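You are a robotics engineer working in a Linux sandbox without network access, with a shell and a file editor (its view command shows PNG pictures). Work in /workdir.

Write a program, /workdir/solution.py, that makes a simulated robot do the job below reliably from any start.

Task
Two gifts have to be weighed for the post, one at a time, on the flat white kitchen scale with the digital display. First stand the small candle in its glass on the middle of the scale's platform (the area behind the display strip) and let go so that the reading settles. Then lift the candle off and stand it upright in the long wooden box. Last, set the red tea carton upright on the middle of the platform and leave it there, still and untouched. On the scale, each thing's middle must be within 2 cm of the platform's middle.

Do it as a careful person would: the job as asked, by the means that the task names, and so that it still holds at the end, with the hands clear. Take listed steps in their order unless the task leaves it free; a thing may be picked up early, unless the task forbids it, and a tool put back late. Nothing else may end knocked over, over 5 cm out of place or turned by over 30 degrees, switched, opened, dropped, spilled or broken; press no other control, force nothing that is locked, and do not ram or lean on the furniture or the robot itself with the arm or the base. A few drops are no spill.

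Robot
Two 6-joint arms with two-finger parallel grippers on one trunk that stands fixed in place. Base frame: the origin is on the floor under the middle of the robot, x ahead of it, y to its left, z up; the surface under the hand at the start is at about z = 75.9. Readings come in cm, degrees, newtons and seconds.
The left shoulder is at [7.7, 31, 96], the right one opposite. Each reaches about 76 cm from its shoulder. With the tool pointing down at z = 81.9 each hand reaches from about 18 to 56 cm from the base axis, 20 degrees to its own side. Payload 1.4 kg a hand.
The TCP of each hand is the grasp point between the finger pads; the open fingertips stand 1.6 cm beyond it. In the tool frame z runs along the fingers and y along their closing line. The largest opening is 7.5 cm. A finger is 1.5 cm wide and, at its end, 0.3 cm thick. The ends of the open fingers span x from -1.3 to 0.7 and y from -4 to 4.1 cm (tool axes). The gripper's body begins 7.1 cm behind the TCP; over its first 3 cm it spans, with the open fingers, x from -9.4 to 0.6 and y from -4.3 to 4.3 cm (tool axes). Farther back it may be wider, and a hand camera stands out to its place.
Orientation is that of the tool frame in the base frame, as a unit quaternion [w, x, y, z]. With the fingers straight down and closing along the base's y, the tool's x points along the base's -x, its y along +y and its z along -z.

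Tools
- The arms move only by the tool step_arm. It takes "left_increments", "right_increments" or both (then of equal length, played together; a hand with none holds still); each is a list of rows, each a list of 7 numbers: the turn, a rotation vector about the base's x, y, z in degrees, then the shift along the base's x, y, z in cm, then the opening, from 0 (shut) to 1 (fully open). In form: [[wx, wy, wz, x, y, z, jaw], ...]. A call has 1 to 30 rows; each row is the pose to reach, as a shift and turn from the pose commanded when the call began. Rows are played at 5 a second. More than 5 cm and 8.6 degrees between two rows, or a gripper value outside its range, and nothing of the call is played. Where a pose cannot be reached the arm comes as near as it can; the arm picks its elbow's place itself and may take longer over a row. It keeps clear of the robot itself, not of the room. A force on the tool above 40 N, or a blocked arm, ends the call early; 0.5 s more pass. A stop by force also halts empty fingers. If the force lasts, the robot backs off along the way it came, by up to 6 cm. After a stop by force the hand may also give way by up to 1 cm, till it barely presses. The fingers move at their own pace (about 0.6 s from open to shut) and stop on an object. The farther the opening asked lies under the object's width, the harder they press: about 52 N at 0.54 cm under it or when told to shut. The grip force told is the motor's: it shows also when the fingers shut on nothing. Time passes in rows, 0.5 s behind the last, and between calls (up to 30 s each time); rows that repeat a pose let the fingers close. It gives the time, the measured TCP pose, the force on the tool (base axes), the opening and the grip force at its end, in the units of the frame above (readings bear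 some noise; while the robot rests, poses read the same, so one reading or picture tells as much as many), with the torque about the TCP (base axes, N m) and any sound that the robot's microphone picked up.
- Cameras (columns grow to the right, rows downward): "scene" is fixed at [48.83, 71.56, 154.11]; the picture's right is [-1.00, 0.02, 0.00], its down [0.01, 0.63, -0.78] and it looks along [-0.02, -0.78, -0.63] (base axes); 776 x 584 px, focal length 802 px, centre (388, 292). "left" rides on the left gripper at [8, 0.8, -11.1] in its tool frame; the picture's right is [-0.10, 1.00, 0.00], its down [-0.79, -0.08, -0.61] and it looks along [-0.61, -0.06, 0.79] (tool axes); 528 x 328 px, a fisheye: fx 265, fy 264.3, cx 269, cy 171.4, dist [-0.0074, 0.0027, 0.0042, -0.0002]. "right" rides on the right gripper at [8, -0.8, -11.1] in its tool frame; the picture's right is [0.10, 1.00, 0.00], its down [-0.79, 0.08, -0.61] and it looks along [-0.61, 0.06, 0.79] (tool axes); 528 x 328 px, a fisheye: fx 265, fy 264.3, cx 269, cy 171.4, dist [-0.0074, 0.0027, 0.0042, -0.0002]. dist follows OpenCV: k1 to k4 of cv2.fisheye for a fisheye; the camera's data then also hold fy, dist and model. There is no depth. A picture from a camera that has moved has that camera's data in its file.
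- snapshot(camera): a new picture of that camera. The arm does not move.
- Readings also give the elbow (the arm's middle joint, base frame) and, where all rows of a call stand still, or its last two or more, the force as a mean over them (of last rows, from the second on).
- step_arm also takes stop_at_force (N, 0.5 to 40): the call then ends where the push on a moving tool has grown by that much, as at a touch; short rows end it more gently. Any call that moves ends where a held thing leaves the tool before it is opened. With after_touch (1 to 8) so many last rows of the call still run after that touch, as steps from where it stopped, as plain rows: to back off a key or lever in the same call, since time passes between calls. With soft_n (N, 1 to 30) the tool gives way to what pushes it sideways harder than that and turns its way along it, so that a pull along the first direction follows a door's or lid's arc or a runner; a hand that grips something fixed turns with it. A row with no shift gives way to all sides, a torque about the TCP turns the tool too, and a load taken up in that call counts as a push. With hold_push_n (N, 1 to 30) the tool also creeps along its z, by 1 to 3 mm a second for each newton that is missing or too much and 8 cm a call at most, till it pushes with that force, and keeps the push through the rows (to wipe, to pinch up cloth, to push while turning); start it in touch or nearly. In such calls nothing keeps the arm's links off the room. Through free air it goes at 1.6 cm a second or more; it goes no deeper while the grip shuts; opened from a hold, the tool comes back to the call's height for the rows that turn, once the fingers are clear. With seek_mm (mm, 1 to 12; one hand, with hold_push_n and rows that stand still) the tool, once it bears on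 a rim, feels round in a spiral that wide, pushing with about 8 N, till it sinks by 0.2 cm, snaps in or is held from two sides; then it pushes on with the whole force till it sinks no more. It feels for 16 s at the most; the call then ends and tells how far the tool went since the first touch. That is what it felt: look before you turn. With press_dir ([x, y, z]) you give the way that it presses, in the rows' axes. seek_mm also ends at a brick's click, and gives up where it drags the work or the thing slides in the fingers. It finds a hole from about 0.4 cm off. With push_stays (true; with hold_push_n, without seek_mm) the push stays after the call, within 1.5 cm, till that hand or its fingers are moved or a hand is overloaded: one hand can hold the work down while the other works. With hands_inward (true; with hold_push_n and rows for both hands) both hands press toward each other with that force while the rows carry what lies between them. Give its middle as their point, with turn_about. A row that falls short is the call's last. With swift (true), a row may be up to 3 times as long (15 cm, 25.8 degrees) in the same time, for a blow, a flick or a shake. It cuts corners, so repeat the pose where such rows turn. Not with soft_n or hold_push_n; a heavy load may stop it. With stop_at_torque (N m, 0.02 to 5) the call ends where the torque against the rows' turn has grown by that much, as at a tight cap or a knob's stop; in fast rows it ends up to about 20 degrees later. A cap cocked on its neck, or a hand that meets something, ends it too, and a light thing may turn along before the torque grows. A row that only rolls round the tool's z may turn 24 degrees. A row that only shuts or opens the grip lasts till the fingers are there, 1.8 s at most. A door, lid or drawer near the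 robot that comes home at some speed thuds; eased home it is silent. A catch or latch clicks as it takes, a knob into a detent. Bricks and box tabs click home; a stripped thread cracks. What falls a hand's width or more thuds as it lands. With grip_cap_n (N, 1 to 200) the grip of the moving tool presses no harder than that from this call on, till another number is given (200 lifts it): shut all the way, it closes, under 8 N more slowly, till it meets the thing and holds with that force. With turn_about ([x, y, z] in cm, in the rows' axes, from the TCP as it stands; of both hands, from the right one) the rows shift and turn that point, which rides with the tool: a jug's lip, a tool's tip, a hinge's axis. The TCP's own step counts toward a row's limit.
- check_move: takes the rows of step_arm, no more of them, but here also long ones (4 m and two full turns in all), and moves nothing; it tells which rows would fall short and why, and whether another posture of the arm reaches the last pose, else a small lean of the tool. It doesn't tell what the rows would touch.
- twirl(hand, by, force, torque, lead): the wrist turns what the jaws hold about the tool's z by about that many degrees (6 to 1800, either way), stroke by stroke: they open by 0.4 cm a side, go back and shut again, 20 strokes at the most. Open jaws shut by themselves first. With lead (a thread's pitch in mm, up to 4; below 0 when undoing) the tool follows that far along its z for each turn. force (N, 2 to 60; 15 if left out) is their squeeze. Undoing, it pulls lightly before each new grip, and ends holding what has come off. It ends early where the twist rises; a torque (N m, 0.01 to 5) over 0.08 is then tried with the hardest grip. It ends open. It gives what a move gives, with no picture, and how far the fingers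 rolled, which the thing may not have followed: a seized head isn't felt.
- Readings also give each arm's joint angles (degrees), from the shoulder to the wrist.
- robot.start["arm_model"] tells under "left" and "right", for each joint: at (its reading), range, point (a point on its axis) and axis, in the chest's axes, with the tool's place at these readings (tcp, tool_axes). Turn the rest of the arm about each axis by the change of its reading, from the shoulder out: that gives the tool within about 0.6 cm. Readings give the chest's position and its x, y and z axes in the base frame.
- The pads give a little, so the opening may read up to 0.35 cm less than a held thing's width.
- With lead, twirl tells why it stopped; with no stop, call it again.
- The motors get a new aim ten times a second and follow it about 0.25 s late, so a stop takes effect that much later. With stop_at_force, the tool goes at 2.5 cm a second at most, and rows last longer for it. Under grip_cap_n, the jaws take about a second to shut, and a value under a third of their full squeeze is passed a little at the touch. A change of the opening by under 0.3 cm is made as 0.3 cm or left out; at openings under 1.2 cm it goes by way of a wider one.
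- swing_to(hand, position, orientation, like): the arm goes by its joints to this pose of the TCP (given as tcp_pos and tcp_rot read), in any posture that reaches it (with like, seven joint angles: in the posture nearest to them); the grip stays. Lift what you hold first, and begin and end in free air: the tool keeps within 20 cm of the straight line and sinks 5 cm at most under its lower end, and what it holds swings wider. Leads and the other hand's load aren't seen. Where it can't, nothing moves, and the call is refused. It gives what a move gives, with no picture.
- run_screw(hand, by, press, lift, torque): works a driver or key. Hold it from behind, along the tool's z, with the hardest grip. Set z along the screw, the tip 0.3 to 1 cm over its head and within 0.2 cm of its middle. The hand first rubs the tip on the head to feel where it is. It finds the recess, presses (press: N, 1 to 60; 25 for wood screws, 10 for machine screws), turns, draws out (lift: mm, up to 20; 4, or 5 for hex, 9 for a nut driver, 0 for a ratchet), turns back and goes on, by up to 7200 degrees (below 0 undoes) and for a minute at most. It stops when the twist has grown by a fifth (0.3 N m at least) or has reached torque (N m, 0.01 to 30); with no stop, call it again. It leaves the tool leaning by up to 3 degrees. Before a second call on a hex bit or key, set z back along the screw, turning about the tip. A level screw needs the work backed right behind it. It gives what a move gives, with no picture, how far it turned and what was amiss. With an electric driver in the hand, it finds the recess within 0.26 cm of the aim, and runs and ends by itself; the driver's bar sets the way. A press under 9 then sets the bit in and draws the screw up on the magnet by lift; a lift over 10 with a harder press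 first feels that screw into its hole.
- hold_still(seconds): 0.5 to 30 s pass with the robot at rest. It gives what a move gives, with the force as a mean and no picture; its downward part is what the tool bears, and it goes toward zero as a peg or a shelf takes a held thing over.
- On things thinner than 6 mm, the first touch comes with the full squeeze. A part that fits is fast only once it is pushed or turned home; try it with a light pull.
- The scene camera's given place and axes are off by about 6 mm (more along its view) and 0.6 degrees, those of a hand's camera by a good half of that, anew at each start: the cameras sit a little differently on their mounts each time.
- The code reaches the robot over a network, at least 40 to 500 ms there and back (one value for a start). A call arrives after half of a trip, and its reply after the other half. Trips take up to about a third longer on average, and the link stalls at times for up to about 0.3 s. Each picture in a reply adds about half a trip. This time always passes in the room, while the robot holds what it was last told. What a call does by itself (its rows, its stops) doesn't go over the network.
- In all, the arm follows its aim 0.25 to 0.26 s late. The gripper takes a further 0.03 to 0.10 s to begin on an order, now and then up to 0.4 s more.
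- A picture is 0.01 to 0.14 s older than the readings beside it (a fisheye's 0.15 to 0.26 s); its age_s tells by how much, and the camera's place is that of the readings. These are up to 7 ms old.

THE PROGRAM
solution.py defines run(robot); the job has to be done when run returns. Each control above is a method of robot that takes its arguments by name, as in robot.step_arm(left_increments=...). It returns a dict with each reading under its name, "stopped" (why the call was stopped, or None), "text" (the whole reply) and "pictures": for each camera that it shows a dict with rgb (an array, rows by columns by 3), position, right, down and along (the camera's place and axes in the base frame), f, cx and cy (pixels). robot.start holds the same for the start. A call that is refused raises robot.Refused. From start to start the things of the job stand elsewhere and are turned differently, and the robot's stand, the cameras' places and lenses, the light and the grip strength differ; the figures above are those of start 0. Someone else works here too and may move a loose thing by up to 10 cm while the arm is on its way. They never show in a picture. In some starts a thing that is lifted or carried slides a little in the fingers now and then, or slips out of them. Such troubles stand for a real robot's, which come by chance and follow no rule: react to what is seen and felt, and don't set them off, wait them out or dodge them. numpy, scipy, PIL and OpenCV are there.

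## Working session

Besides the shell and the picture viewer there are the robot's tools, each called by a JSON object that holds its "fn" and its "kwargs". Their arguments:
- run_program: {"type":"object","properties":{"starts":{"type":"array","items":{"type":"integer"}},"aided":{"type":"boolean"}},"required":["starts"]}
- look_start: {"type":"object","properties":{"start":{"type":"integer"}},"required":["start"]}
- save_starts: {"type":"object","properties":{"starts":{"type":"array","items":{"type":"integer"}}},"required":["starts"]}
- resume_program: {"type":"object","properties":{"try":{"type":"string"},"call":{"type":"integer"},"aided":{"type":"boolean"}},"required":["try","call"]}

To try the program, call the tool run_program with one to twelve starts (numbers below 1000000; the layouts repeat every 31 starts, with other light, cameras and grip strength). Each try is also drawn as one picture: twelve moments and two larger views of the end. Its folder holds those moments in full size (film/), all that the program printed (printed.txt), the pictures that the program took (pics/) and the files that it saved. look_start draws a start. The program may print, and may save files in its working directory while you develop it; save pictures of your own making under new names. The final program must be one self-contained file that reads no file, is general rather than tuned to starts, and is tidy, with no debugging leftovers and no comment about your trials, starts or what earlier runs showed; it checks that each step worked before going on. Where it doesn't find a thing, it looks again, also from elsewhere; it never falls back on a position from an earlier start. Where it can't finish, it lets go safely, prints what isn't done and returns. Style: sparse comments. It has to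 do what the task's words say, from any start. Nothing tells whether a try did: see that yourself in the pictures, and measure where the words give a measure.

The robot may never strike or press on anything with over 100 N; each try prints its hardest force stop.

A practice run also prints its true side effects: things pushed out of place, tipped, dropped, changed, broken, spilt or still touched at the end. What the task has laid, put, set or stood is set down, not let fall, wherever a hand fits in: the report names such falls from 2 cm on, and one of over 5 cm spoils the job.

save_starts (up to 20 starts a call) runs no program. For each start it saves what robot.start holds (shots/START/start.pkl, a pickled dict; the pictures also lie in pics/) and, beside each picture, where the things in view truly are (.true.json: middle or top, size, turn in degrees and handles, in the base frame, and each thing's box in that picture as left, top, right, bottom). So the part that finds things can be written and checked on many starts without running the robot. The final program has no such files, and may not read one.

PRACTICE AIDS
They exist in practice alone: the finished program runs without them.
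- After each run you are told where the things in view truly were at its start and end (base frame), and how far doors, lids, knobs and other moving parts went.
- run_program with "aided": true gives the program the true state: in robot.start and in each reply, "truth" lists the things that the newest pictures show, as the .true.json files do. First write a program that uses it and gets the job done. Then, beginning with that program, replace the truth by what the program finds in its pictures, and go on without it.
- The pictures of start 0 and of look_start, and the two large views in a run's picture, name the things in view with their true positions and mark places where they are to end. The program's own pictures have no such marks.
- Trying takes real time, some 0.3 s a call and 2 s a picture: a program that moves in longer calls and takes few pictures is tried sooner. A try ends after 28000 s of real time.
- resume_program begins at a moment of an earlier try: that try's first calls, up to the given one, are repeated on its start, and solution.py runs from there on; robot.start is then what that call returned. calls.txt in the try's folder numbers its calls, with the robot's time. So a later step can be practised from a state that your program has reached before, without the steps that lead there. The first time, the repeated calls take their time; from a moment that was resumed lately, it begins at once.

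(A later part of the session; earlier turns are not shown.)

```bash
cd /workdir; cat src/g_plan.py src/f_arm.py
```

```text
# ---------------------------------------------------------------- planning

STAND = Block(16, 43, 0, TABLE, 86.5)
ARM_FOOT = drum(4, -10, 4)
APPROACH = 11.0
LEAST_SLACK, LEAST_ROOM, LEAST_CLEARANCE = 0.65, 2.5, -0.4
TUCK_RADIUS, TUCK_HEIGHT = 27, 103
HEIGHT_COST, CLIMB_COST, LENGTH_COST = 0.15, 0.4, 0.7


@dataclass(frozen=True)
class Gift:
    weight: float
    squeeze: float
    speed: float
    widths: tuple
    holds: dict  # the cost of each place for the TCP: (height, distance short of the middle)


GIFTS = {"candle": Gift(2.2, 40, 2.0, (5.5, 7.3), {(4.4, 0): 0, (5.2, 0): 0.25, (5.2, 0.6): 1}),
         "carton": Gift(0.6, 8, 1.2, (4.8, 7.0), {(4.8, 0): 0, (4.8, 2): 1, (5.2, 4): 3, (5.4, 5.5): 8})}


@dataclass
class Stop:
    """A tool pose at a thing, and the way from there into the free."""
    pose: Pose
    away: np.ndarray
    cost: float

    def backed(self, distance):
        return self.pose.shifted(self.away * distance)


@dataclass
class Grasp:
    side: str
    yaw: float
    pitch: float
    hold: tuple
    slope: float = 90

    def stop(self, name, thing):
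        """The grasp on a thing as it stands now; the carton is taken across its width."""
        yaw = self.yaw + (wrap(bearing(thing.rot[:, 0]) - self.yaw, 180) if KINDS[name].period else 0)
        height, short = self.hold
        leaning = Pose(thing.pos, turn(np.degrees(np.cross(UP, thing.rot[:, 2]))))
        pose = leaning @ tool_pose(height * UP + short * way_out(yaw, 0), yaw, self.pitch)
        return Stop(pose, leaning.rot @ way_out(yaw, self.slope), 0)


def way_out(yaw, slope):
    return about_z(yaw) @ [-np.cos(np.radians(slope)), 0, np.sin(np.radians(slope))]


def heading(tool):
    return bearing(tool.rot[:, 1]) - 90


def span(start, end):
    """Length of the way between two poses, two degrees counting as a cm."""
    return max(length(end.pos - start.pos), length(turn_between(start.rot, end.rot)) / 2)


def crowding(clearance):
    return np.maximum(2.5 - clearance, 0) ** 2


class Planner:
    """Grasps, places and routes for one arm among the things as they are known now."""

    def __init__(self, world, side):
        self.world, self.side = world, side
        self.chain = world.arms[side].chain
        self.solids = {name: [(world.pose(name), block) for block in KINDS[name].blocks]
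                       for name in world.things if name not in world.holder}
        self.solids["robot"] = [(upright(0, 0, 0), STAND), (upright(*self.chain.base), ARM_FOOT)]
        self.solids["chairs"] = world.chairs
        self.hand = hand_balls(FULL_OPENING)

    def clearance(self, poses, balls, without=()):
        """Least gap to the surroundings at each pose."""
        points = np.array([pose.place(balls[:, :3]) for pose in poses])
        gap = points[..., 2] - TABLE
        middle = points.mean((0, 1))
        size = length(points - middle).max() + 8
        for pose, block in [s for name in self.solids if name not in without for s in self.solids[name]]:
            if block.distance(pose.local(middle)) < size:
                gap = np.minimum(gap, block.distance(pose.local(points)))
        return (gap - balls[:, 3]).min(1)

    def strain(self, pose):
        """Cost of a pose for the joints; infinite where they cannot take it."""
        q = self.world.readings_for(self.side, pose)
        room, slack = self.chain.room(q), min(self.chain.slack(q), self.chain.slack(self.chain.inverse(pose)))
        if slack < LEAST_SLACK or room < LEAST_ROOM:
            return np.inf
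        wrist_turn = ((q[4] - 90) / 60) ** 2 + (q[5] / 120) ** 2
        return 0.5 * max(2.5 - slack, 0) ** 2 + 0.03 * max(10 - room, 0) ** 2 + wrist_turn

    def rate(self, name, thing, pose, yaw, slopes):
        """The best way in and out for the hand at a thing that stands at this pose."""
        best = Stop(pose, UP, np.inf), 90
        strain = self.strain(pose)
        if strain < np.inf:
            body = self.hand[self.hand[:, 2] < -5]
            for slope in slopes:
                away = way_out(yaw, slope)
                poses = [pose.shifted(away * d) for d in (0, 2, 4.5, 7.5, APPROACH)]
                gaps = self.clearance(poses, self.hand, without=[name])
                own = min(KINDS[name].blocks[0].distance(thing.local(p.place(body[:, :3]))).min() for p in poses[:3])
                cost = strain + self.strain(poses[-1]) / 3 + crowding(gaps).mean() + crowding(gaps.min()) \
                    + crowding(own + 1) + ((slope - slopes[0]) / 60) ** 2
                if min(gaps.min(), own) > LEAST_CLEARANCE and cost < best[0].cost:
                    best = Stop(pose, away, cost), slope
        return best

    def yaws_toward(self, point, step):
        return bearing(point[:2] - self.chain.base[:2]) + np.arange(-90, 91, step)

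    def grasps(self, name, pitch, hold):
        """The cheapest grasp with this pitch and hold, and its cost."""
        thing = self.world.pose(name)
        yaws = bearing(thing.rot[:, 0]) + np.array([0, 180]) if KINDS[name].period else self.yaws_toward(thing.pos, 7.5)
        best = np.inf, None
        for yaw in yaws:
            grasp = Grasp(self.side, yaw, pitch, hold)
            stop, grasp.slope = self.rate(name, thing, grasp.stop(name, thing).pose, yaw, slopes_for(pitch))
            if stop.cost < best[0]:
                best = stop.cost, grasp
        return best

    def tipping_risk(self, name, yaw):
        """The narrow carton is steadiest on the scale's edge when it crosses it aslant."""
        if name != "carton" or "scale" not in self.solids:
            return 0
        return 4 * np.cos(2 * np.radians(yaw - bearing(self.world.pose("scale").rot[:, 0]))) ** 2

    def placing(self, name, spots, held):
        """The cheapest way to stand a thing, held at this pose in the tool frame, on one of the spots."""
        best = Stop(None, UP, np.inf)
        load = load_balls(name, held)
        pitch = bearing(-held.rot[[2, 0], 2])
        for spot, spot_cost in spots:
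            for yaw in self.yaws_toward(spot, 15):
                pose = tool_pose(spot, yaw, pitch)
                pose = pose.shifted(spot - pose.place(held.pos))
                stop, _ = self.rate(name, pose @ held, pose, yaw, slopes_for(pitch))
                stop.cost += spot_cost + self.tipping_risk(name, yaw)
                if stop.cost < best.cost:
                    above = [pose.shifted(UP * h) for h in (3, 6.5, self.height_to_clear(spot))]
                    gaps = np.minimum(self.clearance(above, self.hand, [name]), self.clearance(above, load, [name]))
                    stop.cost += crowding(gaps.min()) + self.strain(above[-1]) / 3
                    if gaps.min() > 0 and stop.cost < best.cost:
                        best = stop
        return best

    def can_stand(self, name, spot):
        """Whether the held thing hangs low over this spot and would stand clear of all else there."""
        thing = self.world.pose(name)
        stood = upright(*spot, bearing(thing.rot[:, 0])).shifted(0.5 * UP)
        return thing.pos[2] - spot[2] < 2.5 and self.clearance([stood], load_balls(name, upright(0, 0, 0)))[0] > 0.2

    def height_to_clear(self, spot):
        """How high above a spot the way down begins."""
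        in_box = "box" in self.solids and BOX_HULL.beside(self.world.pose("box").local(spot)) < 0
        return BOX_HEIGHT + 1.5 if in_box else 3.0

    # ------------------------------------------------------------ routes, as lists of joint readings

    def tucked(self, azimuth, pitch=20):
        pose = tool_pose([*(self.chain.base + about_z(azimuth)[:, 0] * TUCK_RADIUS)[:2], TUCK_HEIGHT], azimuth, pitch)
        return self.chain.inverse(pose)

    def straight(self, start, end):
        """Readings along a straight line between two poses."""
        count = int(span(start, end)) + 1
        return [self.world.readings_for(self.side, start.toward(end, (k + 1) / count)) for k in range(count)]

    def route_cost(self, path, balls):
        if not self.chain.can_follow(path):
            return np.inf
        poses = [self.world.tool(self.side, q) for q in path]
        gaps = np.concatenate([self.clearance(poses[i:i + 8], balls) for i in range(0, len(poses), 8)])
        if gaps.min() < min(gaps[0], gaps[-1], 0.8) - 0.5:
            return np.inf
        return crowding(gaps).sum() + 0.03 * len(path)

    def cheapest(self, paths, balls, surcharges=0):
        """The route that keeps clearest."""
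        costs = np.array([self.route_cost(path, balls) for path in paths]) + surcharges
        note("  routes", costs) #DEV
        if min(costs) == np.inf:
            raise NoWay("there is no free way for the arm")
        return paths[int(np.argmin(costs))]

    def travel(self, goal):
        """A route for the empty hand to these joint readings."""
        start, here = self.world.arms[self.side].q, self.world.tool(self.side)
        tucks = [self.tucked(self.chain.sign * q[0]) for q in (start, goal)]
        outward = unit((here.pos - self.chain.base) * (1, 1, 0))
        rises = [[]] + [self.straight(here, here.shifted(by)) for by in (6 * UP, 14 * UP, 9 * outward + 5 * UP)]
        paths = [rise + joint_line([rise[-1] if rise else start, *via, goal])
                 for rise in rises for via in ([], tucks[:1], tucks[1:], tucks)]
        return self.cheapest(paths, self.hand + [0, 0, 0, 1])

    def withdrawal(self):
        """A straight way into the free for the open hand, along the gap between its fingers."""
        here = self.world.tool(self.side)
        slopes = slopes_for(bearing(-here.rot[2, [2, 0]]))
        ends = [here.shifted(way_out(heading(here), slope) * distance)
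                for slope in slopes for distance in (APPROACH, APPROACH / 2)]
        surcharges = 15 * crowding(self.clearance(ends, self.hand) - 2) + 5 * (np.arange(len(ends)) > 0)
        return self.cheapest([self.straight(here, end) for end in ends], self.hand, surcharges)

    def skim(self, corners, balls):
        """Poses along a track, as low as keeps them clear, and what that way costs."""
        track = [a.toward(b, k / count) for a, b in zip(corners, corners[1:])
                 for count in [int(span(a, b) / 1.5) + 1] for k in range(count)]
        track = corners[:1] * 3 + track + corners[-1:] * 4
        first, last = corners[0].pos[2], corners[-1].pos[2]
        levels = min(first, last) + np.arange(19.0)
        climb = np.abs(levels[:, None] - levels)
        total, choices = 100 * np.abs(levels - first), []
        for pose in track:
            gaps = self.clearance([pose.at_height(level) for level in levels], balls)
            costs = total[:, None] + np.where(climb > 4, np.inf, CLIMB_COST * climb) \
                + (crowding(gaps) + HEIGHT_COST * (levels - levels[0])) * np.maximum(climb / 1.5, 1)
            choices.append(costs.argmin(0))
            total = costs.min(0)
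        picked = [np.argmin(total + 100 * np.abs(levels - last))]
        for choice in choices[:0:-1]:
            picked.insert(0, choice[picked[0]])
        poses = [pose.at_height(levels[k]) for pose, k in zip(track, picked)]
        return poses[1:-1], HEIGHT_COST * sum(picked) + LENGTH_COST * len(track)

    def carry(self, name, goal):
        """A low route for a held thing to this tool pose, keeping it upright; the carton is best turned early."""
        here = self.world.tool(self.side)
        balls = np.vstack([self.hand, load_balls(name, here.inverse() @ self.world.pose(name))])
        paths, surcharges = [], []
        for back, aside, turned in itertools.product((0, 5, 10), (0, -8, 8), (1, 0.5) if name == "carton" else [0.5]):
            backed = here.shifted(back * way_out(heading(here), 0))
            middle = backed.toward(goal, 0.5).shifted(aside * unit(np.cross(UP, goal.pos - backed.pos)))
            poses, surcharge = self.skim([here, backed, Pose(middle.pos, here.toward(goal, turned).rot), goal], balls)
            paths.append([q for a, b in zip([here, *poses], [*poses, goal]) for q in self.straight(a, b)])
            surcharges.append(surcharge + 30 * (1 - turned))
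        return self.cheapest(paths, balls, surcharges)


def slopes_for(pitch):
    return [90 - pitch] + [slope for slope in (10, 40, 65, 90) if abs(slope - 90 + pitch) > 12]


def load_balls(name, held):
    """Points all over a held thing, in the tool frame."""
    points = KINDS[name].blocks[0].surface()
    return np.c_[held.place(points), np.zeros(len(points))]


def joint_line(corners):
    return [a + (b - a) * (k + 1) / count for a, b in zip(corners, corners[1:])
            for count in [int(np.abs(b - a).max() / 1.5) + 1] for k in range(count)]


def paced(chain, start, path, speed):
    """One reading per row along a path, at up to speed cm a row; gently at both ends and near full stretch."""
    path = np.array([start, *path])
    rows = [max(span(chain.forward(a), chain.forward(b)) / speed, abs(b[2] - a[2]) / max(chain.bend(b) / 6, 3), 1e-6)
            for a, b in zip(path, path[1:])]
    gone = np.cumsum([0, *rows])
    count = int(gone[-1]) + 3
    steps = np.minimum(np.minimum(np.arange(count) + 1, count - np.arange(count) - 0.3), 3)
    marks = np.cumsum(steps) / steps.sum() * gone[-1]
    return list(np.array([np.interp(marks, gone, column) for column in path.T]).T)


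def plan_move(world, name, spots):
    """The arm and grasp that suit both where a thing stands and where it goes."""
    options = []
    for side, pitch, (hold, hold_cost) in itertools.product(SIDES, range(0, 76, 5), GIFTS[name].holds.items()):
        cost, grasp = Planner(world, side).grasps(name, pitch, hold)
        if grasp:
            options.append((cost + ((pitch - 25) / 40) ** 2 + hold_cost, grasp))
    best = np.inf, None
    for cost, grasp in sorted(options, key=lambda option: option[0]):
        if cost < best[0]:
            held = grasp.stop(name, world.pose(name)).pose.inverse() @ world.pose(name)
            total = cost + Planner(world, grasp.side).placing(name, spots, held).cost
            if total < best[0]:
                best = total, grasp
    note("plan", name, best) #DEV
    return best[1]


# ---------------------------------------------------------------- driving the soft joints

STIFFNESS = np.array([80.0, 80, 80, 10, 10, 10])  # N m per radian
FRICTION_LAG = np.array([0.2, 0.2, 0.6, 0.42, 0.3, 0.3])
SHOULDER_LAG_PER_CM = 0.0135
RESIDUAL_LIMIT = np.array([0.4, 0.8, 0.9, 1.2, 0.6, 0.6])
LEARNING_RATE = 0.4
LARGEST_MISS = 3.5
MAX_ROWS = 30


class Arm:
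    """One arm, driven in joint readings; its aim leads by what friction and load hold back."""

    def __init__(self, robot, side):
        self.robot, self.side = robot, side
        self.chain = Chain(robot.start, side)
        self.read(robot.start)
        self.camera_at = self.chain.forward(self.q).local(robot.start["pictures"][side]["position"])
        self.lose_aim()
        self.jaw = 1.0
        self.load = 0.0
        self.residual = {-1: np.zeros(6), 1: np.zeros(6)}

    def read(self, reply):
        rot = Rotation.from_quat(np.roll(reply[self.side + "_tcp_rot"], -1)).as_matrix()
        self.q = self.chain.inverse(Pose(np.array(reply[self.side + "_tcp_pos"], float), rot))
        self.opening = reply[self.side + "_grip_width"]
        self.squeeze = reply[self.side + "_grasp_force"]

    def lose_aim(self):
        """At the start and after a stop, the commanded pose is known only to lie near the measured one."""
        self.aim, self.way = self.q, np.zeros(6)
        self.aim_doubts = [0.75, 0.45, 0.3]

    def lead(self, q, way, load):
        """How far the aim has to lie beyond joints that move this way under this load."""
        tool, axes, points = self.chain.frames(q)
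        torque = np.sum(axes * np.cross(tool.pos - points, UP * load), -1) / 100
        lag = FRICTION_LAG + SHOULDER_LAG_PER_CM * length((points[4] - points[1])[:2]) * (np.arange(6) == 1)
        return np.degrees(torque / STIFFNESS) + way * lag + sum((way == w) * self.residual[w] for w in (-1, 1))

    def play(self, aims, **options):
        """Send joint aims as rows, with rows put in between where two lie too far apart."""
        poses = [self.chain.forward(self.aim)]
        for aim in aims:
            last, pose = poses[-1], self.chain.forward(aim)
            count = int(max(length(pose.pos - last.pos) / 4.8, length(turn_between(last.rot, pose.rot)) / 8.3)) + 1
            poses += [last.toward(pose, (k + 1) / count) for k in range(count)]
        for first in range(0, len(poses) - 1, MAX_ROWS):
            origin, *part = poses[first:first + MAX_ROWS + 1]
            rows = [[*turn_between(origin.rot, p.rot).tolist(), *(p.pos - origin.pos).tolist(), self.jaw] for p in part]
            try:
                reply = self.robot.step_arm(**{self.side + "_increments": rows}, **options)
            except self.robot.Refused as refusal:
                raise Setback(f"a move was refused: {refusal}") from refusal
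            self.read(reply)
            self.aim = self.chain.inverse(part[-1])
            if reply["stopped"] or any("out of reach" in key for key in reply):
                self.lose_aim()
                note("STOPPED", reply["text"]) #DEV
                if reply["stopped"] or length(part[-1].pos - origin.pos) > 1:
                    raise Setback(reply["stopped"] or "the arm fell short")

    def follow(self, path, load=None, in_touch=False):
        """Go through these joint readings, taking up or giving away load on the way."""
        loads = np.linspace(self.load, self.load if load is None else load, min(len(path), 3) + 1)[1:]
        way, driven = self.way.copy(), np.zeros(6, bool)
        idle_lead = self.aim - self.q - self.lead(self.q, way, self.load)
        turning_point, aims = self.q.copy(), []
        for i, q in enumerate(path):
            moves = np.abs(q - turning_point) > 0.03
            way[moves], turning_point[moves] = np.sign(q - turning_point)[moves], q[moves]
            driven |= moves
            self.load = loads[min(i, len(loads) - 1)]
            aims.append(self.chain.within_limits(q + self.lead(q, way, self.load) + idle_lead * ~driven))
        self.way = way
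        self.play(aims + aims[-1:])
        if length(self.chain.forward(self.q).pos - self.chain.forward(path[-1]).pos) > LARGEST_MISS:
            self.play([self.q] * 2)
            raise Setback("the arm is held back")
        missed = self.aim - self.q - self.lead(self.q, way, self.load)
        note(f"  follow {self.side} n={len(path)} miss", self.chain.forward(self.q).pos - self.chain.forward(path[-1]).pos, way * driven, missed, self.opening) #DEV
        if not in_touch:
            self.learn(missed * driven)

    def learn(self, missed):
        """Put a miss down to the aim while that is in doubt, and else to friction."""
        doubt = self.aim_doubts.pop(0) if self.aim_doubts else 0
        self.aim = self.aim - doubt * missed
        for way, residual in self.residual.items():
            residual += LEARNING_RATE * (1 - doubt) * missed * (self.way == way)
            np.clip(residual, -RESIDUAL_LIMIT, RESIDUAL_LIMIT, out=residual)

    def correct(self, shift):
        """Shift the tool a little by the three stiff joints alone."""
        tool, axes, points = self.chain.frames(self.q)
        slopes = np.radians(np.cross(axes, tool.pos - points))[:3].T
        change = np.linalg.solve(slopes.T @ slopes + 0.003 * np.eye(3), slopes.T @ shift)
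        self.follow([self.q + np.r_[change, 0, 0, 0]])

    def shut(self, force):
        self.jaw = 0.0
        self.play([self.aim] * 4, grip_cap_n=force)

    def open(self):
        """Stop pressing, then open the fingers."""
        self.load = 0.0
        if self.jaw < 1:
            self.play([self.q + self.lead(self.q, self.way, 0) / 2] * 2)
            self.jaw = 1.0
            self.play([self.aim] * 4)

    def picture(self):
        """A picture of the hand's camera, taken once the arm has stopped swaying."""
        for _ in range(4):
            picture = self.robot.snapshot(camera=self.side)["pictures"][self.side]
            if length(self.chain.forward(self.q).place(self.camera_at) - picture["position"]) < 0.2:
                break
            note("SWAY") #DEV
            self.read(self.robot.hold_still(seconds=1))
        return picture
```

```bash
cd /workdir; cat src/e_world.py
```

```text
# ---------------------------------------------------------------- where everything is

SCENE_SPREAD = (0.5, 0.5, 0.5, 0.6, 0.6, 0.6)
MOUNT_SPREAD = (0.35, 0.35, 0.35, 0.35, 0.35, 0.35)
OFFSET_SPREAD = np.array([0.7, 2.2, 2.2, 2.2, 2.2, 2.2])
PLAY_SPREAD = np.array([0.1, 0.15, 0.2, 0.3, 0.3, 0.3])
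STANDING_SPREAD = np.array([0.01, 0.01, 4, 0.8, 0.8, 0.03])
NUDGE_SPREAD = np.array([0, 0, 1, 0.2, 0.2, 0])
LEANING_SPREAD = np.array([10, 10, 0, 0, 0, 0.7])
HELD_SPREAD = np.array([1, 5, 1, 0.4, 0.05, 0.4])
SLID_SPREAD = np.array([1, 8, 1, 1.2, 0.05, 1.2])
DRIFT_PER_MISFIT = np.array([0, 0, 10, 0.8, 0.8, 0])
LINK_CORNERS = 4.5 * np.array(list(itertools.product((-1, 1), repeat=3)))
MOVED_AT_MOST = 13
TABLE_AREA = (np.array([55.0, 0.0]), 55)
CHANCE = 0.25
LANDMARKS = ("scale", "box", "carton", "tray")
TABLE_SET = ("lamp", "napkins", "shaker", "second shaker")


def nudged(pose, change):
    return Pose(pose.pos + change[3:], turn(change[:3]) @ pose.rot)


class Belief:
    """Jointly Gaussian errors, six to a name."""

    def __init__(self, names):
        self.slots = {name: np.arange(6 * i, 6 * i + 6) for i, name in enumerate(names)}
        self.mean = np.zeros(6 * len(names))
        self.cov = np.zeros((len(self.mean),) * 2)

    def loosen(self, name, spread, keep=1.0):
        i = self.slots[name]
        self.mean[i] *= keep
        self.cov[i] *= keep
        self.cov[:, i] *= keep
        self.cov[i, i] += np.square(spread)

    def reset(self, name, spread):
        self.loosen(name, spread, keep=0)

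    def twists(self, pose_at, x, names):
        """How a pose turns and how its point at the origin shifts with each error."""
        here = pose_at(x)
        twists = np.zeros((6, len(x)))
        for i in np.concatenate([self.slots[name] for name in names]):
            there = pose_at(x + 1e-3 * (np.arange(len(x)) == i))
            spin = (there.rot @ here.rot.T)[[2, 0, 1], [1, 2, 0]]
            twists[:, i] = 1e3 * np.r_[spin, there.pos - here.pos - np.cross(spin, here.pos)]
        return twists


@dataclass
class Trace:
    """A thing's outline as one picture should show it."""
    name: str
    rows: np.ndarray
    share: float
    twists: np.ndarray


class World:
    """The things' poses and the errors of cameras and joints, all estimated from pictures."""

    def __init__(self, arms):
        self.arms = arms
        self.things = {}
        self.holder = {}
        self.chairs = []
        self.posture = {side: arm.q for side, arm in arms.items()}
        self.belief = Belief(["scene", *KINDS, *(name + " misfit" for name in (*KINDS, "fingers")),
                              *(side + part for side in arms for part in (" offsets", " play", " mount"))])
        self.forget_calibration()

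    def forget_calibration(self):
        self.mount_known = set()
        self.belief.reset("scene", SCENE_SPREAD)
        for side in self.arms:
            self.belief.reset(side + " offsets", OFFSET_SPREAD)
            self.belief.reset(side + " play", PLAY_SPREAD)
            self.belief.reset(side + " mount", MOUNT_SPREAD)

    def error(self, name, x=None):
        return (self.belief.mean if x is None else x)[self.belief.slots[name]]

    def play_kept(self, side, q):
        return np.exp(-length(q - self.posture[side]) / 60)

    def joint_error(self, side, q, x=None):
        return self.error(side + " offsets", x) + self.play_kept(side, q) * self.error(side + " play", x)

    def tool(self, side, q=None, x=None):
        """Where the tool truly is at these joint readings."""
        q = self.arms[side].q if q is None else q
        return self.arms[side].chain.forward(q + self.joint_error(side, q, x))

    def readings_for(self, side, pose):
        """Joint readings at which the tool truly has this pose; beyond reach, those of the straight arm."""
        chain = self.arms[side].chain
        q = chain.inverse(pose)
        return q - self.joint_error(side, q - self.error(side + " offsets")) if chain.slack(q) > 0.15 else q

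    def grip(self, name, x=None):
        """A thing's pose in the frame of what carries it."""
        return nudged(self.things[name], self.error(name, x))

    def pose(self, name, x=None):
        return self.tool(self.holder[name], x=x) @ self.grip(name, x) if name in self.holder else self.grip(name, x)

    def camera(self, view, x=None):
        if view.name == "scene":
            return nudged(view.given, self.error("scene", x))
        return self.tool(view.name, view.q, x) @ nudged(view.mount, self.error(view.name + " mount", x))

    def stand(self, name, pose, spread=STANDING_SPREAD):
        self.holder.pop(name, None)
        self.things[name] = upright(*pose.pos[:2], self.ground(name, pose.pos[:2]), bearing(pose.rot[:, 0]))
        self.belief.reset(name, spread)
        around = self.things[name].place(1.25 * KINDS[name].blocks[0].surface())
        if name in GIFTS and np.ptp(self.ground(name, around[:, :2])):
            self.belief.loosen(name, LEANING_SPREAD)  # it may stand across an edge

    def attach(self, name, side, spread=HELD_SPREAD):
        self.things[name] = self.tool(side).inverse() @ self.pose(name)
        self.holder[name] = side
        self.belief.reset(name, spread)

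    def ground(self, name, xy):
        """Height of what the named thing would stand on there."""
        height = np.full(np.shape(xy)[:-1], TABLE)
        for support, (half_x, half_y), power, top in SUPPORTS:
            if support in self.things and name not in ("tray", "scale", "box"):
                pose = self.pose(support)
                local = np.abs((xy - pose.pos[:2]) @ pose.rot[:2, :2]) / (half_x, half_y)
                height = np.where(np.sum(local ** power, -1) < 1, TABLE + top, height)
        return height

    def tints(self, name, rows, feet):
        """The outline's colour steps for a thing at these places: in the box, wax is lighter than the wood."""
        if name == "candle" and "box" in self.things:
            inside = BOX_HULL.distance(self.pose("box").local(feet)) < 0
            return np.where(inside[..., None, None], LIGHTER, rows[:, 9:])
        return rows[:, 9:]

    def solids(self, without=()):
        return [(pose, block) for name in self.things if name not in without
                for pose in [self.pose(name)] for block in KINDS[name].blocks]

    # ------------------------------------------------------------ fitting outlines

    def view(self, camera, picture):
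        """A fresh picture with the robot masked out."""
        view = View(camera, picture)
        if camera != "scene":
            arm = self.arms[camera]
            view.q, view.opening = arm.q, arm.opening
            view.mount = arm.chain.forward(arm.q).inverse() @ view.given
        view.pose = self.camera(view)
        for side, arm in self.arms.items():
            tool, _, joints = arm.chain.frames(arm.q + self.joint_error(side, arm.q))
            for corners in hand_solids(arm.opening)[:-3 if side == camera else None]:
                view.cover(view.free, tool.place(corners), margin=5)
            if side != camera:
                for a, b in zip(joints, joints[1:5]):
                    view.cover(view.free, np.vstack([a + LINK_CORNERS, b + LINK_CORNERS]))
        return view

    def turn_to(self, view):
        """Let the joints' play change with the way that the arm has come for this picture."""
        if view.name != "scene":
            keep = self.play_kept(view.name, view.q)
            self.belief.loosen(view.name + " play", PLAY_SPREAD * np.sqrt(1 - keep ** 2), keep)
            self.posture[view.name] = view.q

    def unhidden(self, view, name, points):
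        """Which points have a free line of sight to the camera."""
        free = sample(view.free, view.project(points)) > 0
        for pose, block in self.solids(without=[name]):
            if block.high > 2:
                free &= ~block.crossed(pose.local(points), pose.local(view.pose.pos))
        return free

    def outlined(self, view, name, x):
        pose = self.tool(view.name, view.q, x) if name == "fingers" else self.pose(name, x)
        return nudged(pose, self.error(name + " misfit", x))

    def trace(self, view, name, x):
        view = view.posed(self.camera(view, x))
        pose = self.outlined(view, name, x)
        causes = ["scene"] if view.name == "scene" else [view.name + part for part in (" offsets", " play", " mount")]
        twists = -self.belief.twists(lambda y: self.camera(view, y), x, causes)
        carrier = view.name if name == "fingers" else self.holder.get(name)
        causes = [name + " misfit"] + [name] * (name != "fingers")
        causes += [carrier + " offsets", carrier + " play"] if carrier else []
        twists += self.belief.twists(lambda y: self.outlined(view, name, y), x, causes)
        if name == "fingers":
            return Trace(name, finger_outline(view.opening), 1.0, twists)
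        rows = KINDS[name].outline(pose.local(view.pose.pos))
        points = pose.place(rows[:, :3])
        if name == "candle" and "box" in self.things:
            box, beyond = self.pose("box"), points + 40 * unit(points - view.pose.pos)
            rows[BOX_HULL.crossed(box.local(beyond), box.local(view.pose.pos)), 9:] = ANY  # wax against wood
        rows[:, 9:] = self.tints(name, rows, pose.pos)
        shown = self.unhidden(view, name, points)
        return Trace(name, rows[shown], shown.sum() / max(len(rows), 1), twists)

    def projected(self, view, trace, x):
        """Pixels and normals of a trace, and the pixels' slopes against the errors."""
        view = view.posed(self.camera(view, x))
        rows = placed_rows(self.outlined(view, trace.name, x), trace.rows)
        slopes = view.slopes(rows[:, :3])
        slopes = np.concatenate([np.cross(rows[:, None, :3], slopes), slopes], -1) @ trace.twists
        return (*view.edges(rows), slopes)

    def traces(self, view, names, x):
        return [trace for name in names for trace in [self.trace(view, name, x)] if len(trace.rows) >= 6]

    def rough_fit(self, view, traces):
        """Grid search along the ways in which the outlines are least certain, three at a time."""
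        x = self.belief.mean.copy()
        values, vectors = np.linalg.eigh(self.belief.cov)
        root = vectors * np.sqrt(np.maximum(values, 0))
        tint = np.vstack([trace.rows[:, 9:] for trace in traces])
        modes = None
        for first, span in ((0, 2.8), (3, 2.8), (0, 0.7), (6, 2.8)):
            uv, normal, slopes = map(np.concatenate, zip(*(self.projected(view, t, x) for t in traces)))
            if modes is None:
                effects = slopes.reshape(-1, len(x)) @ root
                modes = root @ np.linalg.eigh(effects.T @ effects)[1][:, ::-1]
            ways = modes[:, first:first + 3]
            shifts = slopes @ ways
            reach = span * np.percentile(length(shifts.transpose(0, 2, 1)), 90, axis=0)
            if reach.max() < 4:
                continue
            blur = max(2.0, reach.max() / 14)
            steps = np.array(list(itertools.product(*(np.linspace(-span, span, 2 * n + 1) if n else [0]
                                                      for n in (reach / blur / 1.6).round().astype(int)))))
            contrast = view.contrast(uv + np.einsum("nij,kj->kni", shifts, steps), normal, tint, blur)
            x += ways @ steps[np.argmax(sureness(contrast).sum(1) - 0.4 * np.sum(steps ** 2, 1))]
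        return x

    def fine_fit(self, view, traces, x):
        """Pull the outlines onto the edges nearby; gives the errors and their covariance."""
        mean, cov = self.belief.mean, self.belief.cov
        for reach in (8, 6, 5, 4, 3, 2.5, 2):
            info, pull = np.zeros_like(cov), np.zeros_like(mean)
            for trace in traces:
                uv, normal, slopes = self.projected(view, trace, x)
                slopes = np.einsum("ni,nij->nj", normal, slopes)
                offsets = np.linspace(-reach, reach, 33)
                contrast = view.contrast(uv + offsets[:, None, None] * normal, normal, trace.rows[:, 9:], reach / 4)
                best = np.argmax(sureness(contrast) * np.exp(-0.5 * (offsets[:, None] / reach) ** 2), 0)
                for _ in range(4):
                    near = np.clip(best + np.c_[[-1, 0, 1]], 0, 32)
                    best = np.take_along_axis(near, np.take_along_axis(contrast, near, 0).argmax(0)[None], 0)[0]
                weight = sureness(contrast[best, np.arange(len(best))]) ** 2 * (np.abs(best - 16) < 16)
                weight /= 1.5 * (1 + (3 * offsets[best] / reach) ** 2)
                info += slopes.T @ (slopes * weight[:, None])
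                pull += slopes.T @ (weight * offsets[best])
            after = np.linalg.solve(np.eye(len(x)) + cov @ info, cov)
            x = mean + after @ (pull + info @ (x - mean))
        return x, (after + after.T) / 2

    def match(self, view, trace, x):
        """How well the picture bears out a trace, from 0 to 1."""
        uv, normal, _ = self.projected(view, trace, x)
        nearby = uv + np.linspace(-1.5, 1.5, 5)[:, None, None] * normal
        return float(sureness(view.contrast(nearby, normal, trace.rows[:, 9:], 1.4)).max(0).mean())

    def attempt(self, view, names, rough=True):
        """Fit the named things; gives the errors, their covariance and the things that the picture bears out."""
        self.turn_to(view)
        for name in names:
            self.belief.reset(name + " misfit", np.repeat([4, 1], 3) * KINDS.get(name, FINGERS).misfit)
        while True:
            x, cov = self.belief.mean.copy(), self.belief.cov
            traces = self.traces(view, names, x)
            if traces and rough:
                x = self.rough_fit(view, traces)
                traces = self.traces(view, names, x)
            if traces:
                x, cov = self.fine_fit(view, traces, x)
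            view.matches = {t.name: (self.match(view, t, x), t.share) for t in traces} #DEV
            names = [t.name for t in traces if self.match(view, t, x) >= KINDS.get(t.name, FINGERS).least_fit]
            if len(names) == len(traces):
                view.pose = self.camera(view, x)
                return x, cov, {t.name: t.share for t in traces}

    def fit(self, view, names=None, rough=True):
        """Learn from a picture; gives the share in view of each thing that it bears out."""
        if names is None and view.name not in ("scene", *self.mount_known) and self.fit(view, ["fingers"]):
            self.mount_known.add(view.name)
        self.belief.mean, self.belief.cov, seen = self.attempt(view, names or list(self.things), rough)
        return seen

    # ------------------------------------------------------------ searching

    def scan(self, views, name, spots, yaws, blur_cm, hiding=False):
        """Evidence for upright poses at spots that lie close together: (evidence, x, y, yaw) each."""
        feet = np.c_[spots, self.ground(name, spots)]
        middle = feet.mean(0)
        scores = []
        for yaw in yaws:
            pose, evidence = upright(*middle, yaw), np.zeros(len(spots))
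            for view in views:
                rows = KINDS[name].outline(pose.local(view.pose.pos))
                rows = placed_rows(pose, rows[::1 + len(rows) // 70])
                uv = view.project(rows[:, :3] + (feet - middle)[:, None])
                free = sample(view.free, uv) > 0
                if hiding:
                    free &= self.unhidden(view, name, rows[:, :3])
                blur = blur_cm * view.pixels_per_cm(middle)
                sure = sureness(view.contrast(uv, view.edges(rows)[1], self.tints(name, rows, feet), blur))
                expected = CHANCE * (1 - sample(view.colour("glare"), uv))  # no edge shows in overexposed parts
                evidence += np.sum((sure - expected) * free, 1) / max(len(rows), 1)
            scores.append(np.c_[evidence, spots, np.full(len(spots), yaw)])
        return np.vstack(scores)

    def polish(self, views, name, row, spacing):
        """The best pose near a scan's row."""
        yaws = row[3] + 7 * spacing * np.arange(-2, 3) if KINDS[name].period else [0]
        finer = self.scan(views, name, row[1:3] + square_grid(3, 1) * spacing, yaws, 0.8 * spacing, hiding=True)
        return finer[np.argmax(finer[:, 0])]

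    def neighbours(self, name):
        """The standing things that this one cannot share a place with."""
        return [other for other in self.things if other not in (name, *self.holder) and not may_overlap(name, other)]

    def likely_spots(self, views, name, spots):
        """The spots that are in view, have the thing's colour and are not taken by another thing."""
        kind = KINDS[name]
        marks = np.c_[spots, self.ground(name, spots)] + kind.colour_at
        patch = marks[:, None] + np.vstack([np.eye(3), -np.eye(3)]) * kind.colour_spread
        likely = np.zeros(len(spots), bool)
        for view in views:
            mask = view.colour(kind.colour) if kind.colour else view.free
            likely |= sample(mask, view.project(patch)).mean(1) > 0.3
        for other in self.neighbours(name):
            likely &= keeps_off(other, self.pose(other), name, marks)
        return spots[likely]

    def search(self, views, name, centre, reach):
        """The best pose of a thing within reach of a point, as a scan's row."""
        kind = KINDS[name]
        step = 1.5 if kind.period else 0.8
        spots = square_grid(reach, step)
        spots = self.likely_spots(views, name, centre + spots[length(spots) <= reach])
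        found = [np.zeros(4)]
        if len(spots):
            tiles = np.unique(spots // 12, axis=0, return_inverse=True)[1].ravel()
            yaws = np.arange(0, kind.period or 1, 10)
            scores = np.vstack([self.scan(views, name, spots[tiles == t], yaws, step / 2) for t in np.unique(tiles)])
            while len(scores) and len(found) <= 8:
                best = scores[np.argmax(scores[:, 0])]
                scores = scores[(length(scores[:, 1:3] - best[1:3]) > 2 * step)
                                | (np.abs(wrap(scores[:, 3] - best[3], kind.period or 360)) > 25)]
                pose = upright(*best[1:3], TABLE, best[3])
                if all(keeps_off(name, pose, other, self.pose(other).pos) for other in self.neighbours(name)):
                    found.append(self.polish(views, name, self.polish(views, name, best, 0.4 * step), 0.15 * step))
        self.found = sorted(found, key=lambda row: -row[0]) #DEV
        return max(found, key=lambda row: row[0])

    def find(self, views, name, spread=STANDING_SPREAD):
        """Search the whole table for a thing; the table set is looked for on its tray."""
        centre, reach = TABLE_AREA
        if name in TABLE_SET and "tray" in self.things:
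            centre, reach = self.pose("tray").pos[:2], TRAY_AXES[0]
        evidence, x, y, yaw = self.search(views, name, centre, reach)
        note(f"find {name} in {[v.name for v in views]}", *self.found[:3]) #DEV
        if evidence >= KINDS[name].least_evidence:
            self.stand(name, upright(x, y, 0, yaw), spread)
        return evidence >= KINDS[name].least_evidence

    def find_chairs(self, views):
        """Blocks round the chairs' red backs: round the space that looks red in every picture of it."""
        ticks = np.arange(-54, 55, 1.5)
        spots = TABLE_AREA[0] + np.stack(np.meshgrid(ticks, ticks), -1)
        masks = [cv2.morphologyEx(view.colour("red"), cv2.MORPH_CLOSE, np.ones((15, 15))) for view in views]
        if "carton" in self.things:
            for view, mask in zip(views, masks):
                view.cover(mask, self.pose("carton").place(KINDS["carton"].blocks[0].surface()), margin=8)
        tops = np.zeros(spots.shape[:2])
        for z in TABLE + np.arange(2, 16):
            points = np.dstack([spots, tops * 0 + z])
            shown = np.array([sample(view.free, view.project(points)) > 0 for view in views])
            red = np.array([sample(mask, view.project(points)) > 0.5 for view, mask in zip(views, masks)])
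            tops[np.all(red | ~shown, 0) & (shown.sum(0) >= 3)] = z
        count, labels = cv2.connectedComponents((tops > 0).astype(np.uint8))
        self.chairs = []
        for part in (labels == k for k in range(1, count)):
            middle, size, yaw = cv2.minAreaRect(spots[part].astype(np.float32))
            if max(size) > 12:
                block = Block(*np.divide(size, 2), min(size) / 2, 0, np.percentile(tops[part], 80) + 1)
                self.chairs.append((upright(*middle, 0, yaw), block))

    def survey(self, views):
        """Find everything afresh: large things first, to calibrate the cameras, then all in all pictures."""
        self.things.clear()
        for view in views:
            self.fit(view)
            for name in LANDMARKS:
                if name not in self.things and self.find([view], name, STANDING_SPREAD * (1, 1, 2, 5, 5, 1)):
                    if name not in self.fit(view, [name], rough=False):
                        del self.things[name]
        for view in views:
            self.attempt(view, list(self.things))
        self.things.clear()
        for name in KINDS:
            self.find(views, name)
        self.forget_calibration()
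        for view in views:
            self.fit(view)
        self.find_chairs(views)

    def in_view(self, views, name):
        return max(self.trace(view, name, self.belief.mean).share for view in views) > 0.5

    def follow(self, views, name):
        """Take a new place for a thing if the pictures speak more for it than for the old one."""
        pose = self.pose(name)
        staying = self.polish(views, name, np.r_[0, pose.pos[:2], bearing(pose.rot[:, 0])], 0.15)
        best = self.search(views, name, pose.pos[:2], MOVED_AT_MOST)
        if best[0] > max(staying[0] + 0.08, KINDS[name].least_evidence):
            note(f"MOVED {name}", staying, best) #DEV
            self.stand(name, upright(*best[1:3], 0, best[3]))

    def update(self, views, watched):
        """Follow things that have been moved, then learn from the pictures; gives each one's share in view."""
        for name in self.things:
            self.belief.loosen(name, KINDS[name].misfit * DRIFT_PER_MISFIT)
        confirmed = {name for view in views for name in self.attempt(view, list(self.things))[2]}
        for name in list(self.things):
            leaning = name in confirmed and self.pose(name).rot[2, 2] < np.cos(np.radians(7))
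            doubtful = name in watched and not leaning or name not in confirmed and self.in_view(views, name)
            if doubtful and name not in self.holder:
                self.follow(views, name)
        seen = {}
        for view in views:
            for name, share in self.fit(view).items():
                seen[name] = max(share, seen.get(name, 0))
        return seen
```

```bash
cd /workdir; cat runs/028_start510/printed.txt; ls runs/028_start510 runs/028_start510/pics | head -150 | tr '\n' ' '; echo; sed -n 70,135p runs/028_start510/calls.txt | cut -c1-220
```

```text
Setback: something has been moved
Setback: stopped in row 3 (left hand): the held thing left the tool; the commanded pose is now the measured one
Setback: stopped in row 27 (left hand): the held thing left the tool; the commanded pose is now the measured one
Setback: something has been moved
Setback: the carton is not where it was
Setback: the carton is not where it was
Setback: the carton is not where it was
Setback: the carton is not where it was
Setback: the carton is not where it was
Setback: the carton is not where it was
Giving up: the carton is not where it was
Not done: the carton on the scale
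runs/028_start510: calls.txt film film.png pics printed.txt solution.py  runs/028_start510/pics: 000_left.json 000_left.png 000_right.json 000_right.png 000_scene.json 000_scene.png 004_scene.json 004_scene.png 006_left.json 006_left.png 009_left.json 009_left.png 013_right.json 013_right.png 015_right.json 015_right.png 020_right.json 020_right.png 021_scene.json 021_scene.png 023_right.json 023_right.png 026_right.json 026_right.png 028_right.json 028_right.png 032_right.json 032_right.png 033_scene.json 033_scene.png 036_right.json 036_right.png 037_scene.json 037_scene.png 045_right.json 045_right.png 046_scene.json 046_scene.png 050_right.json 050_right.png 051_scene.json 051_scene.png 054_left.json 054_left.png 055_scene.json 055_scene.png 057_left.json 057_left.png 060_left.json 060_left.png 062_left.json 062_left.png 066_left.json 066_left.png 067_scene.json 067_scene.png 070_left.json 070_left.png 071_scene.json 071_scene.png 078_left.json 078_left.png 080_left.json 080_left.png 081_scene.json 081_scene.png 083_left.json 083_left.png 084_scene.json 084_scene.png 085_left.json 085_left.png 086_scene.json 086_scene.png 088_left.json 088_left.png 089_scene.json 089_scene.png 091_left.json 091_left.png 095_left.json 095_left.png 098_left.json 098_left.png 101_left.json 101_left.png 102_scene.json 102_scene.png 104_left.json 104_left.png 105_scene.json 105_scene.png 111_left.json 111_left.png 112_scene.json 112_scene.png 114_left.json 114_left.png 115_scene.json 115_scene.png 119_right.json 119_right.png 120_scene.json 120_scene.png 122_right.json 122_right.png 123_right.json 123_right.png 124_scene.json 124_scene.png 129_right.json 129_right.png 130_right.json 130_right.png 131_scene.json 131_scene.png 133_right.json 133_right.png 134_scene.json 134_scene.png 135_right.json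 135_right.png 136_scene.json 136_scene.png 138_right.json 138_right.png 139_scene.json 139_scene.png 141_right.json 141_right.png 142_scene.json 142_scene.png 145_left.json 145_left.png 146_scene.json 146_scene.png 147_left.json 147_left.png 148_scene.json 148_scene.png 150_left.json 
70 177.7 s snapshot
71 182.4 s step_arm
72 182.6 s snapshot
73 183.0 s snapshot
74 186.9 s step_arm
75 187.2 s snapshot
76 190.1 s step_arm
77 191.2 s step_arm
78 192.4 s step_arm
79 192.6 s snapshot
80 195.5 s step_arm
81 195.7 s snapshot
82 198.7 s step_arm
83 200.6 s step_arm
84 200.8 s snapshot
85 201.2 s snapshot
86 205.3 s step_arm
87 205.5 s snapshot
88 205.8 s snapshot
89 215.6 s step_arm
90 216.7 s step_arm
91 219.0 s step_arm
92 222.4 s step_arm
93 222.6 s snapshot
94 223.0 s snapshot
95 228.5 s step_arm
96 228.7 s snapshot
97 229.1 s snapshot
98 236.0 s step_arm
99 241.2 s step_arm
100 241.4 s snapshot
101 241.8 s snapshot
102 245.5 s step_arm
103 245.7 s snapshot
104 247.1 s snapshot
105 247.4 s snapshot
106 250.4 s step_arm
107 251.6 s step_arm
108 252.7 s step_arm
109 253.8 s step_arm
110 254.0 s snapshot
111 255.3 s snapshot
112 255.7 s snapshot
113 263.5 s step_arm
114 263.7 s snapshot
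115 264.1 s snapshot
116 266.0 s snapshot
117 266.3 s snapshot
118 271.7 s step_arm
119 271.9 s snapshot
120 272.3 s snapshot
121 277.1 s step_arm
122 277.3 s snapshot
123 277.6 s snapshot
124 285.2 s step_arm
125 291.2 s step_arm
126 291.4 s snapshot
127 291.8 s snapshot
128 293.8 s snapshot
129 294.1 s snapshot
130 299.7 s step_arm
131 299.9 s snapshot
132 300.2 s snapshot
133 304.7 s step_arm
134 304.9 s snapshot
135 305.2 s snapshot
```

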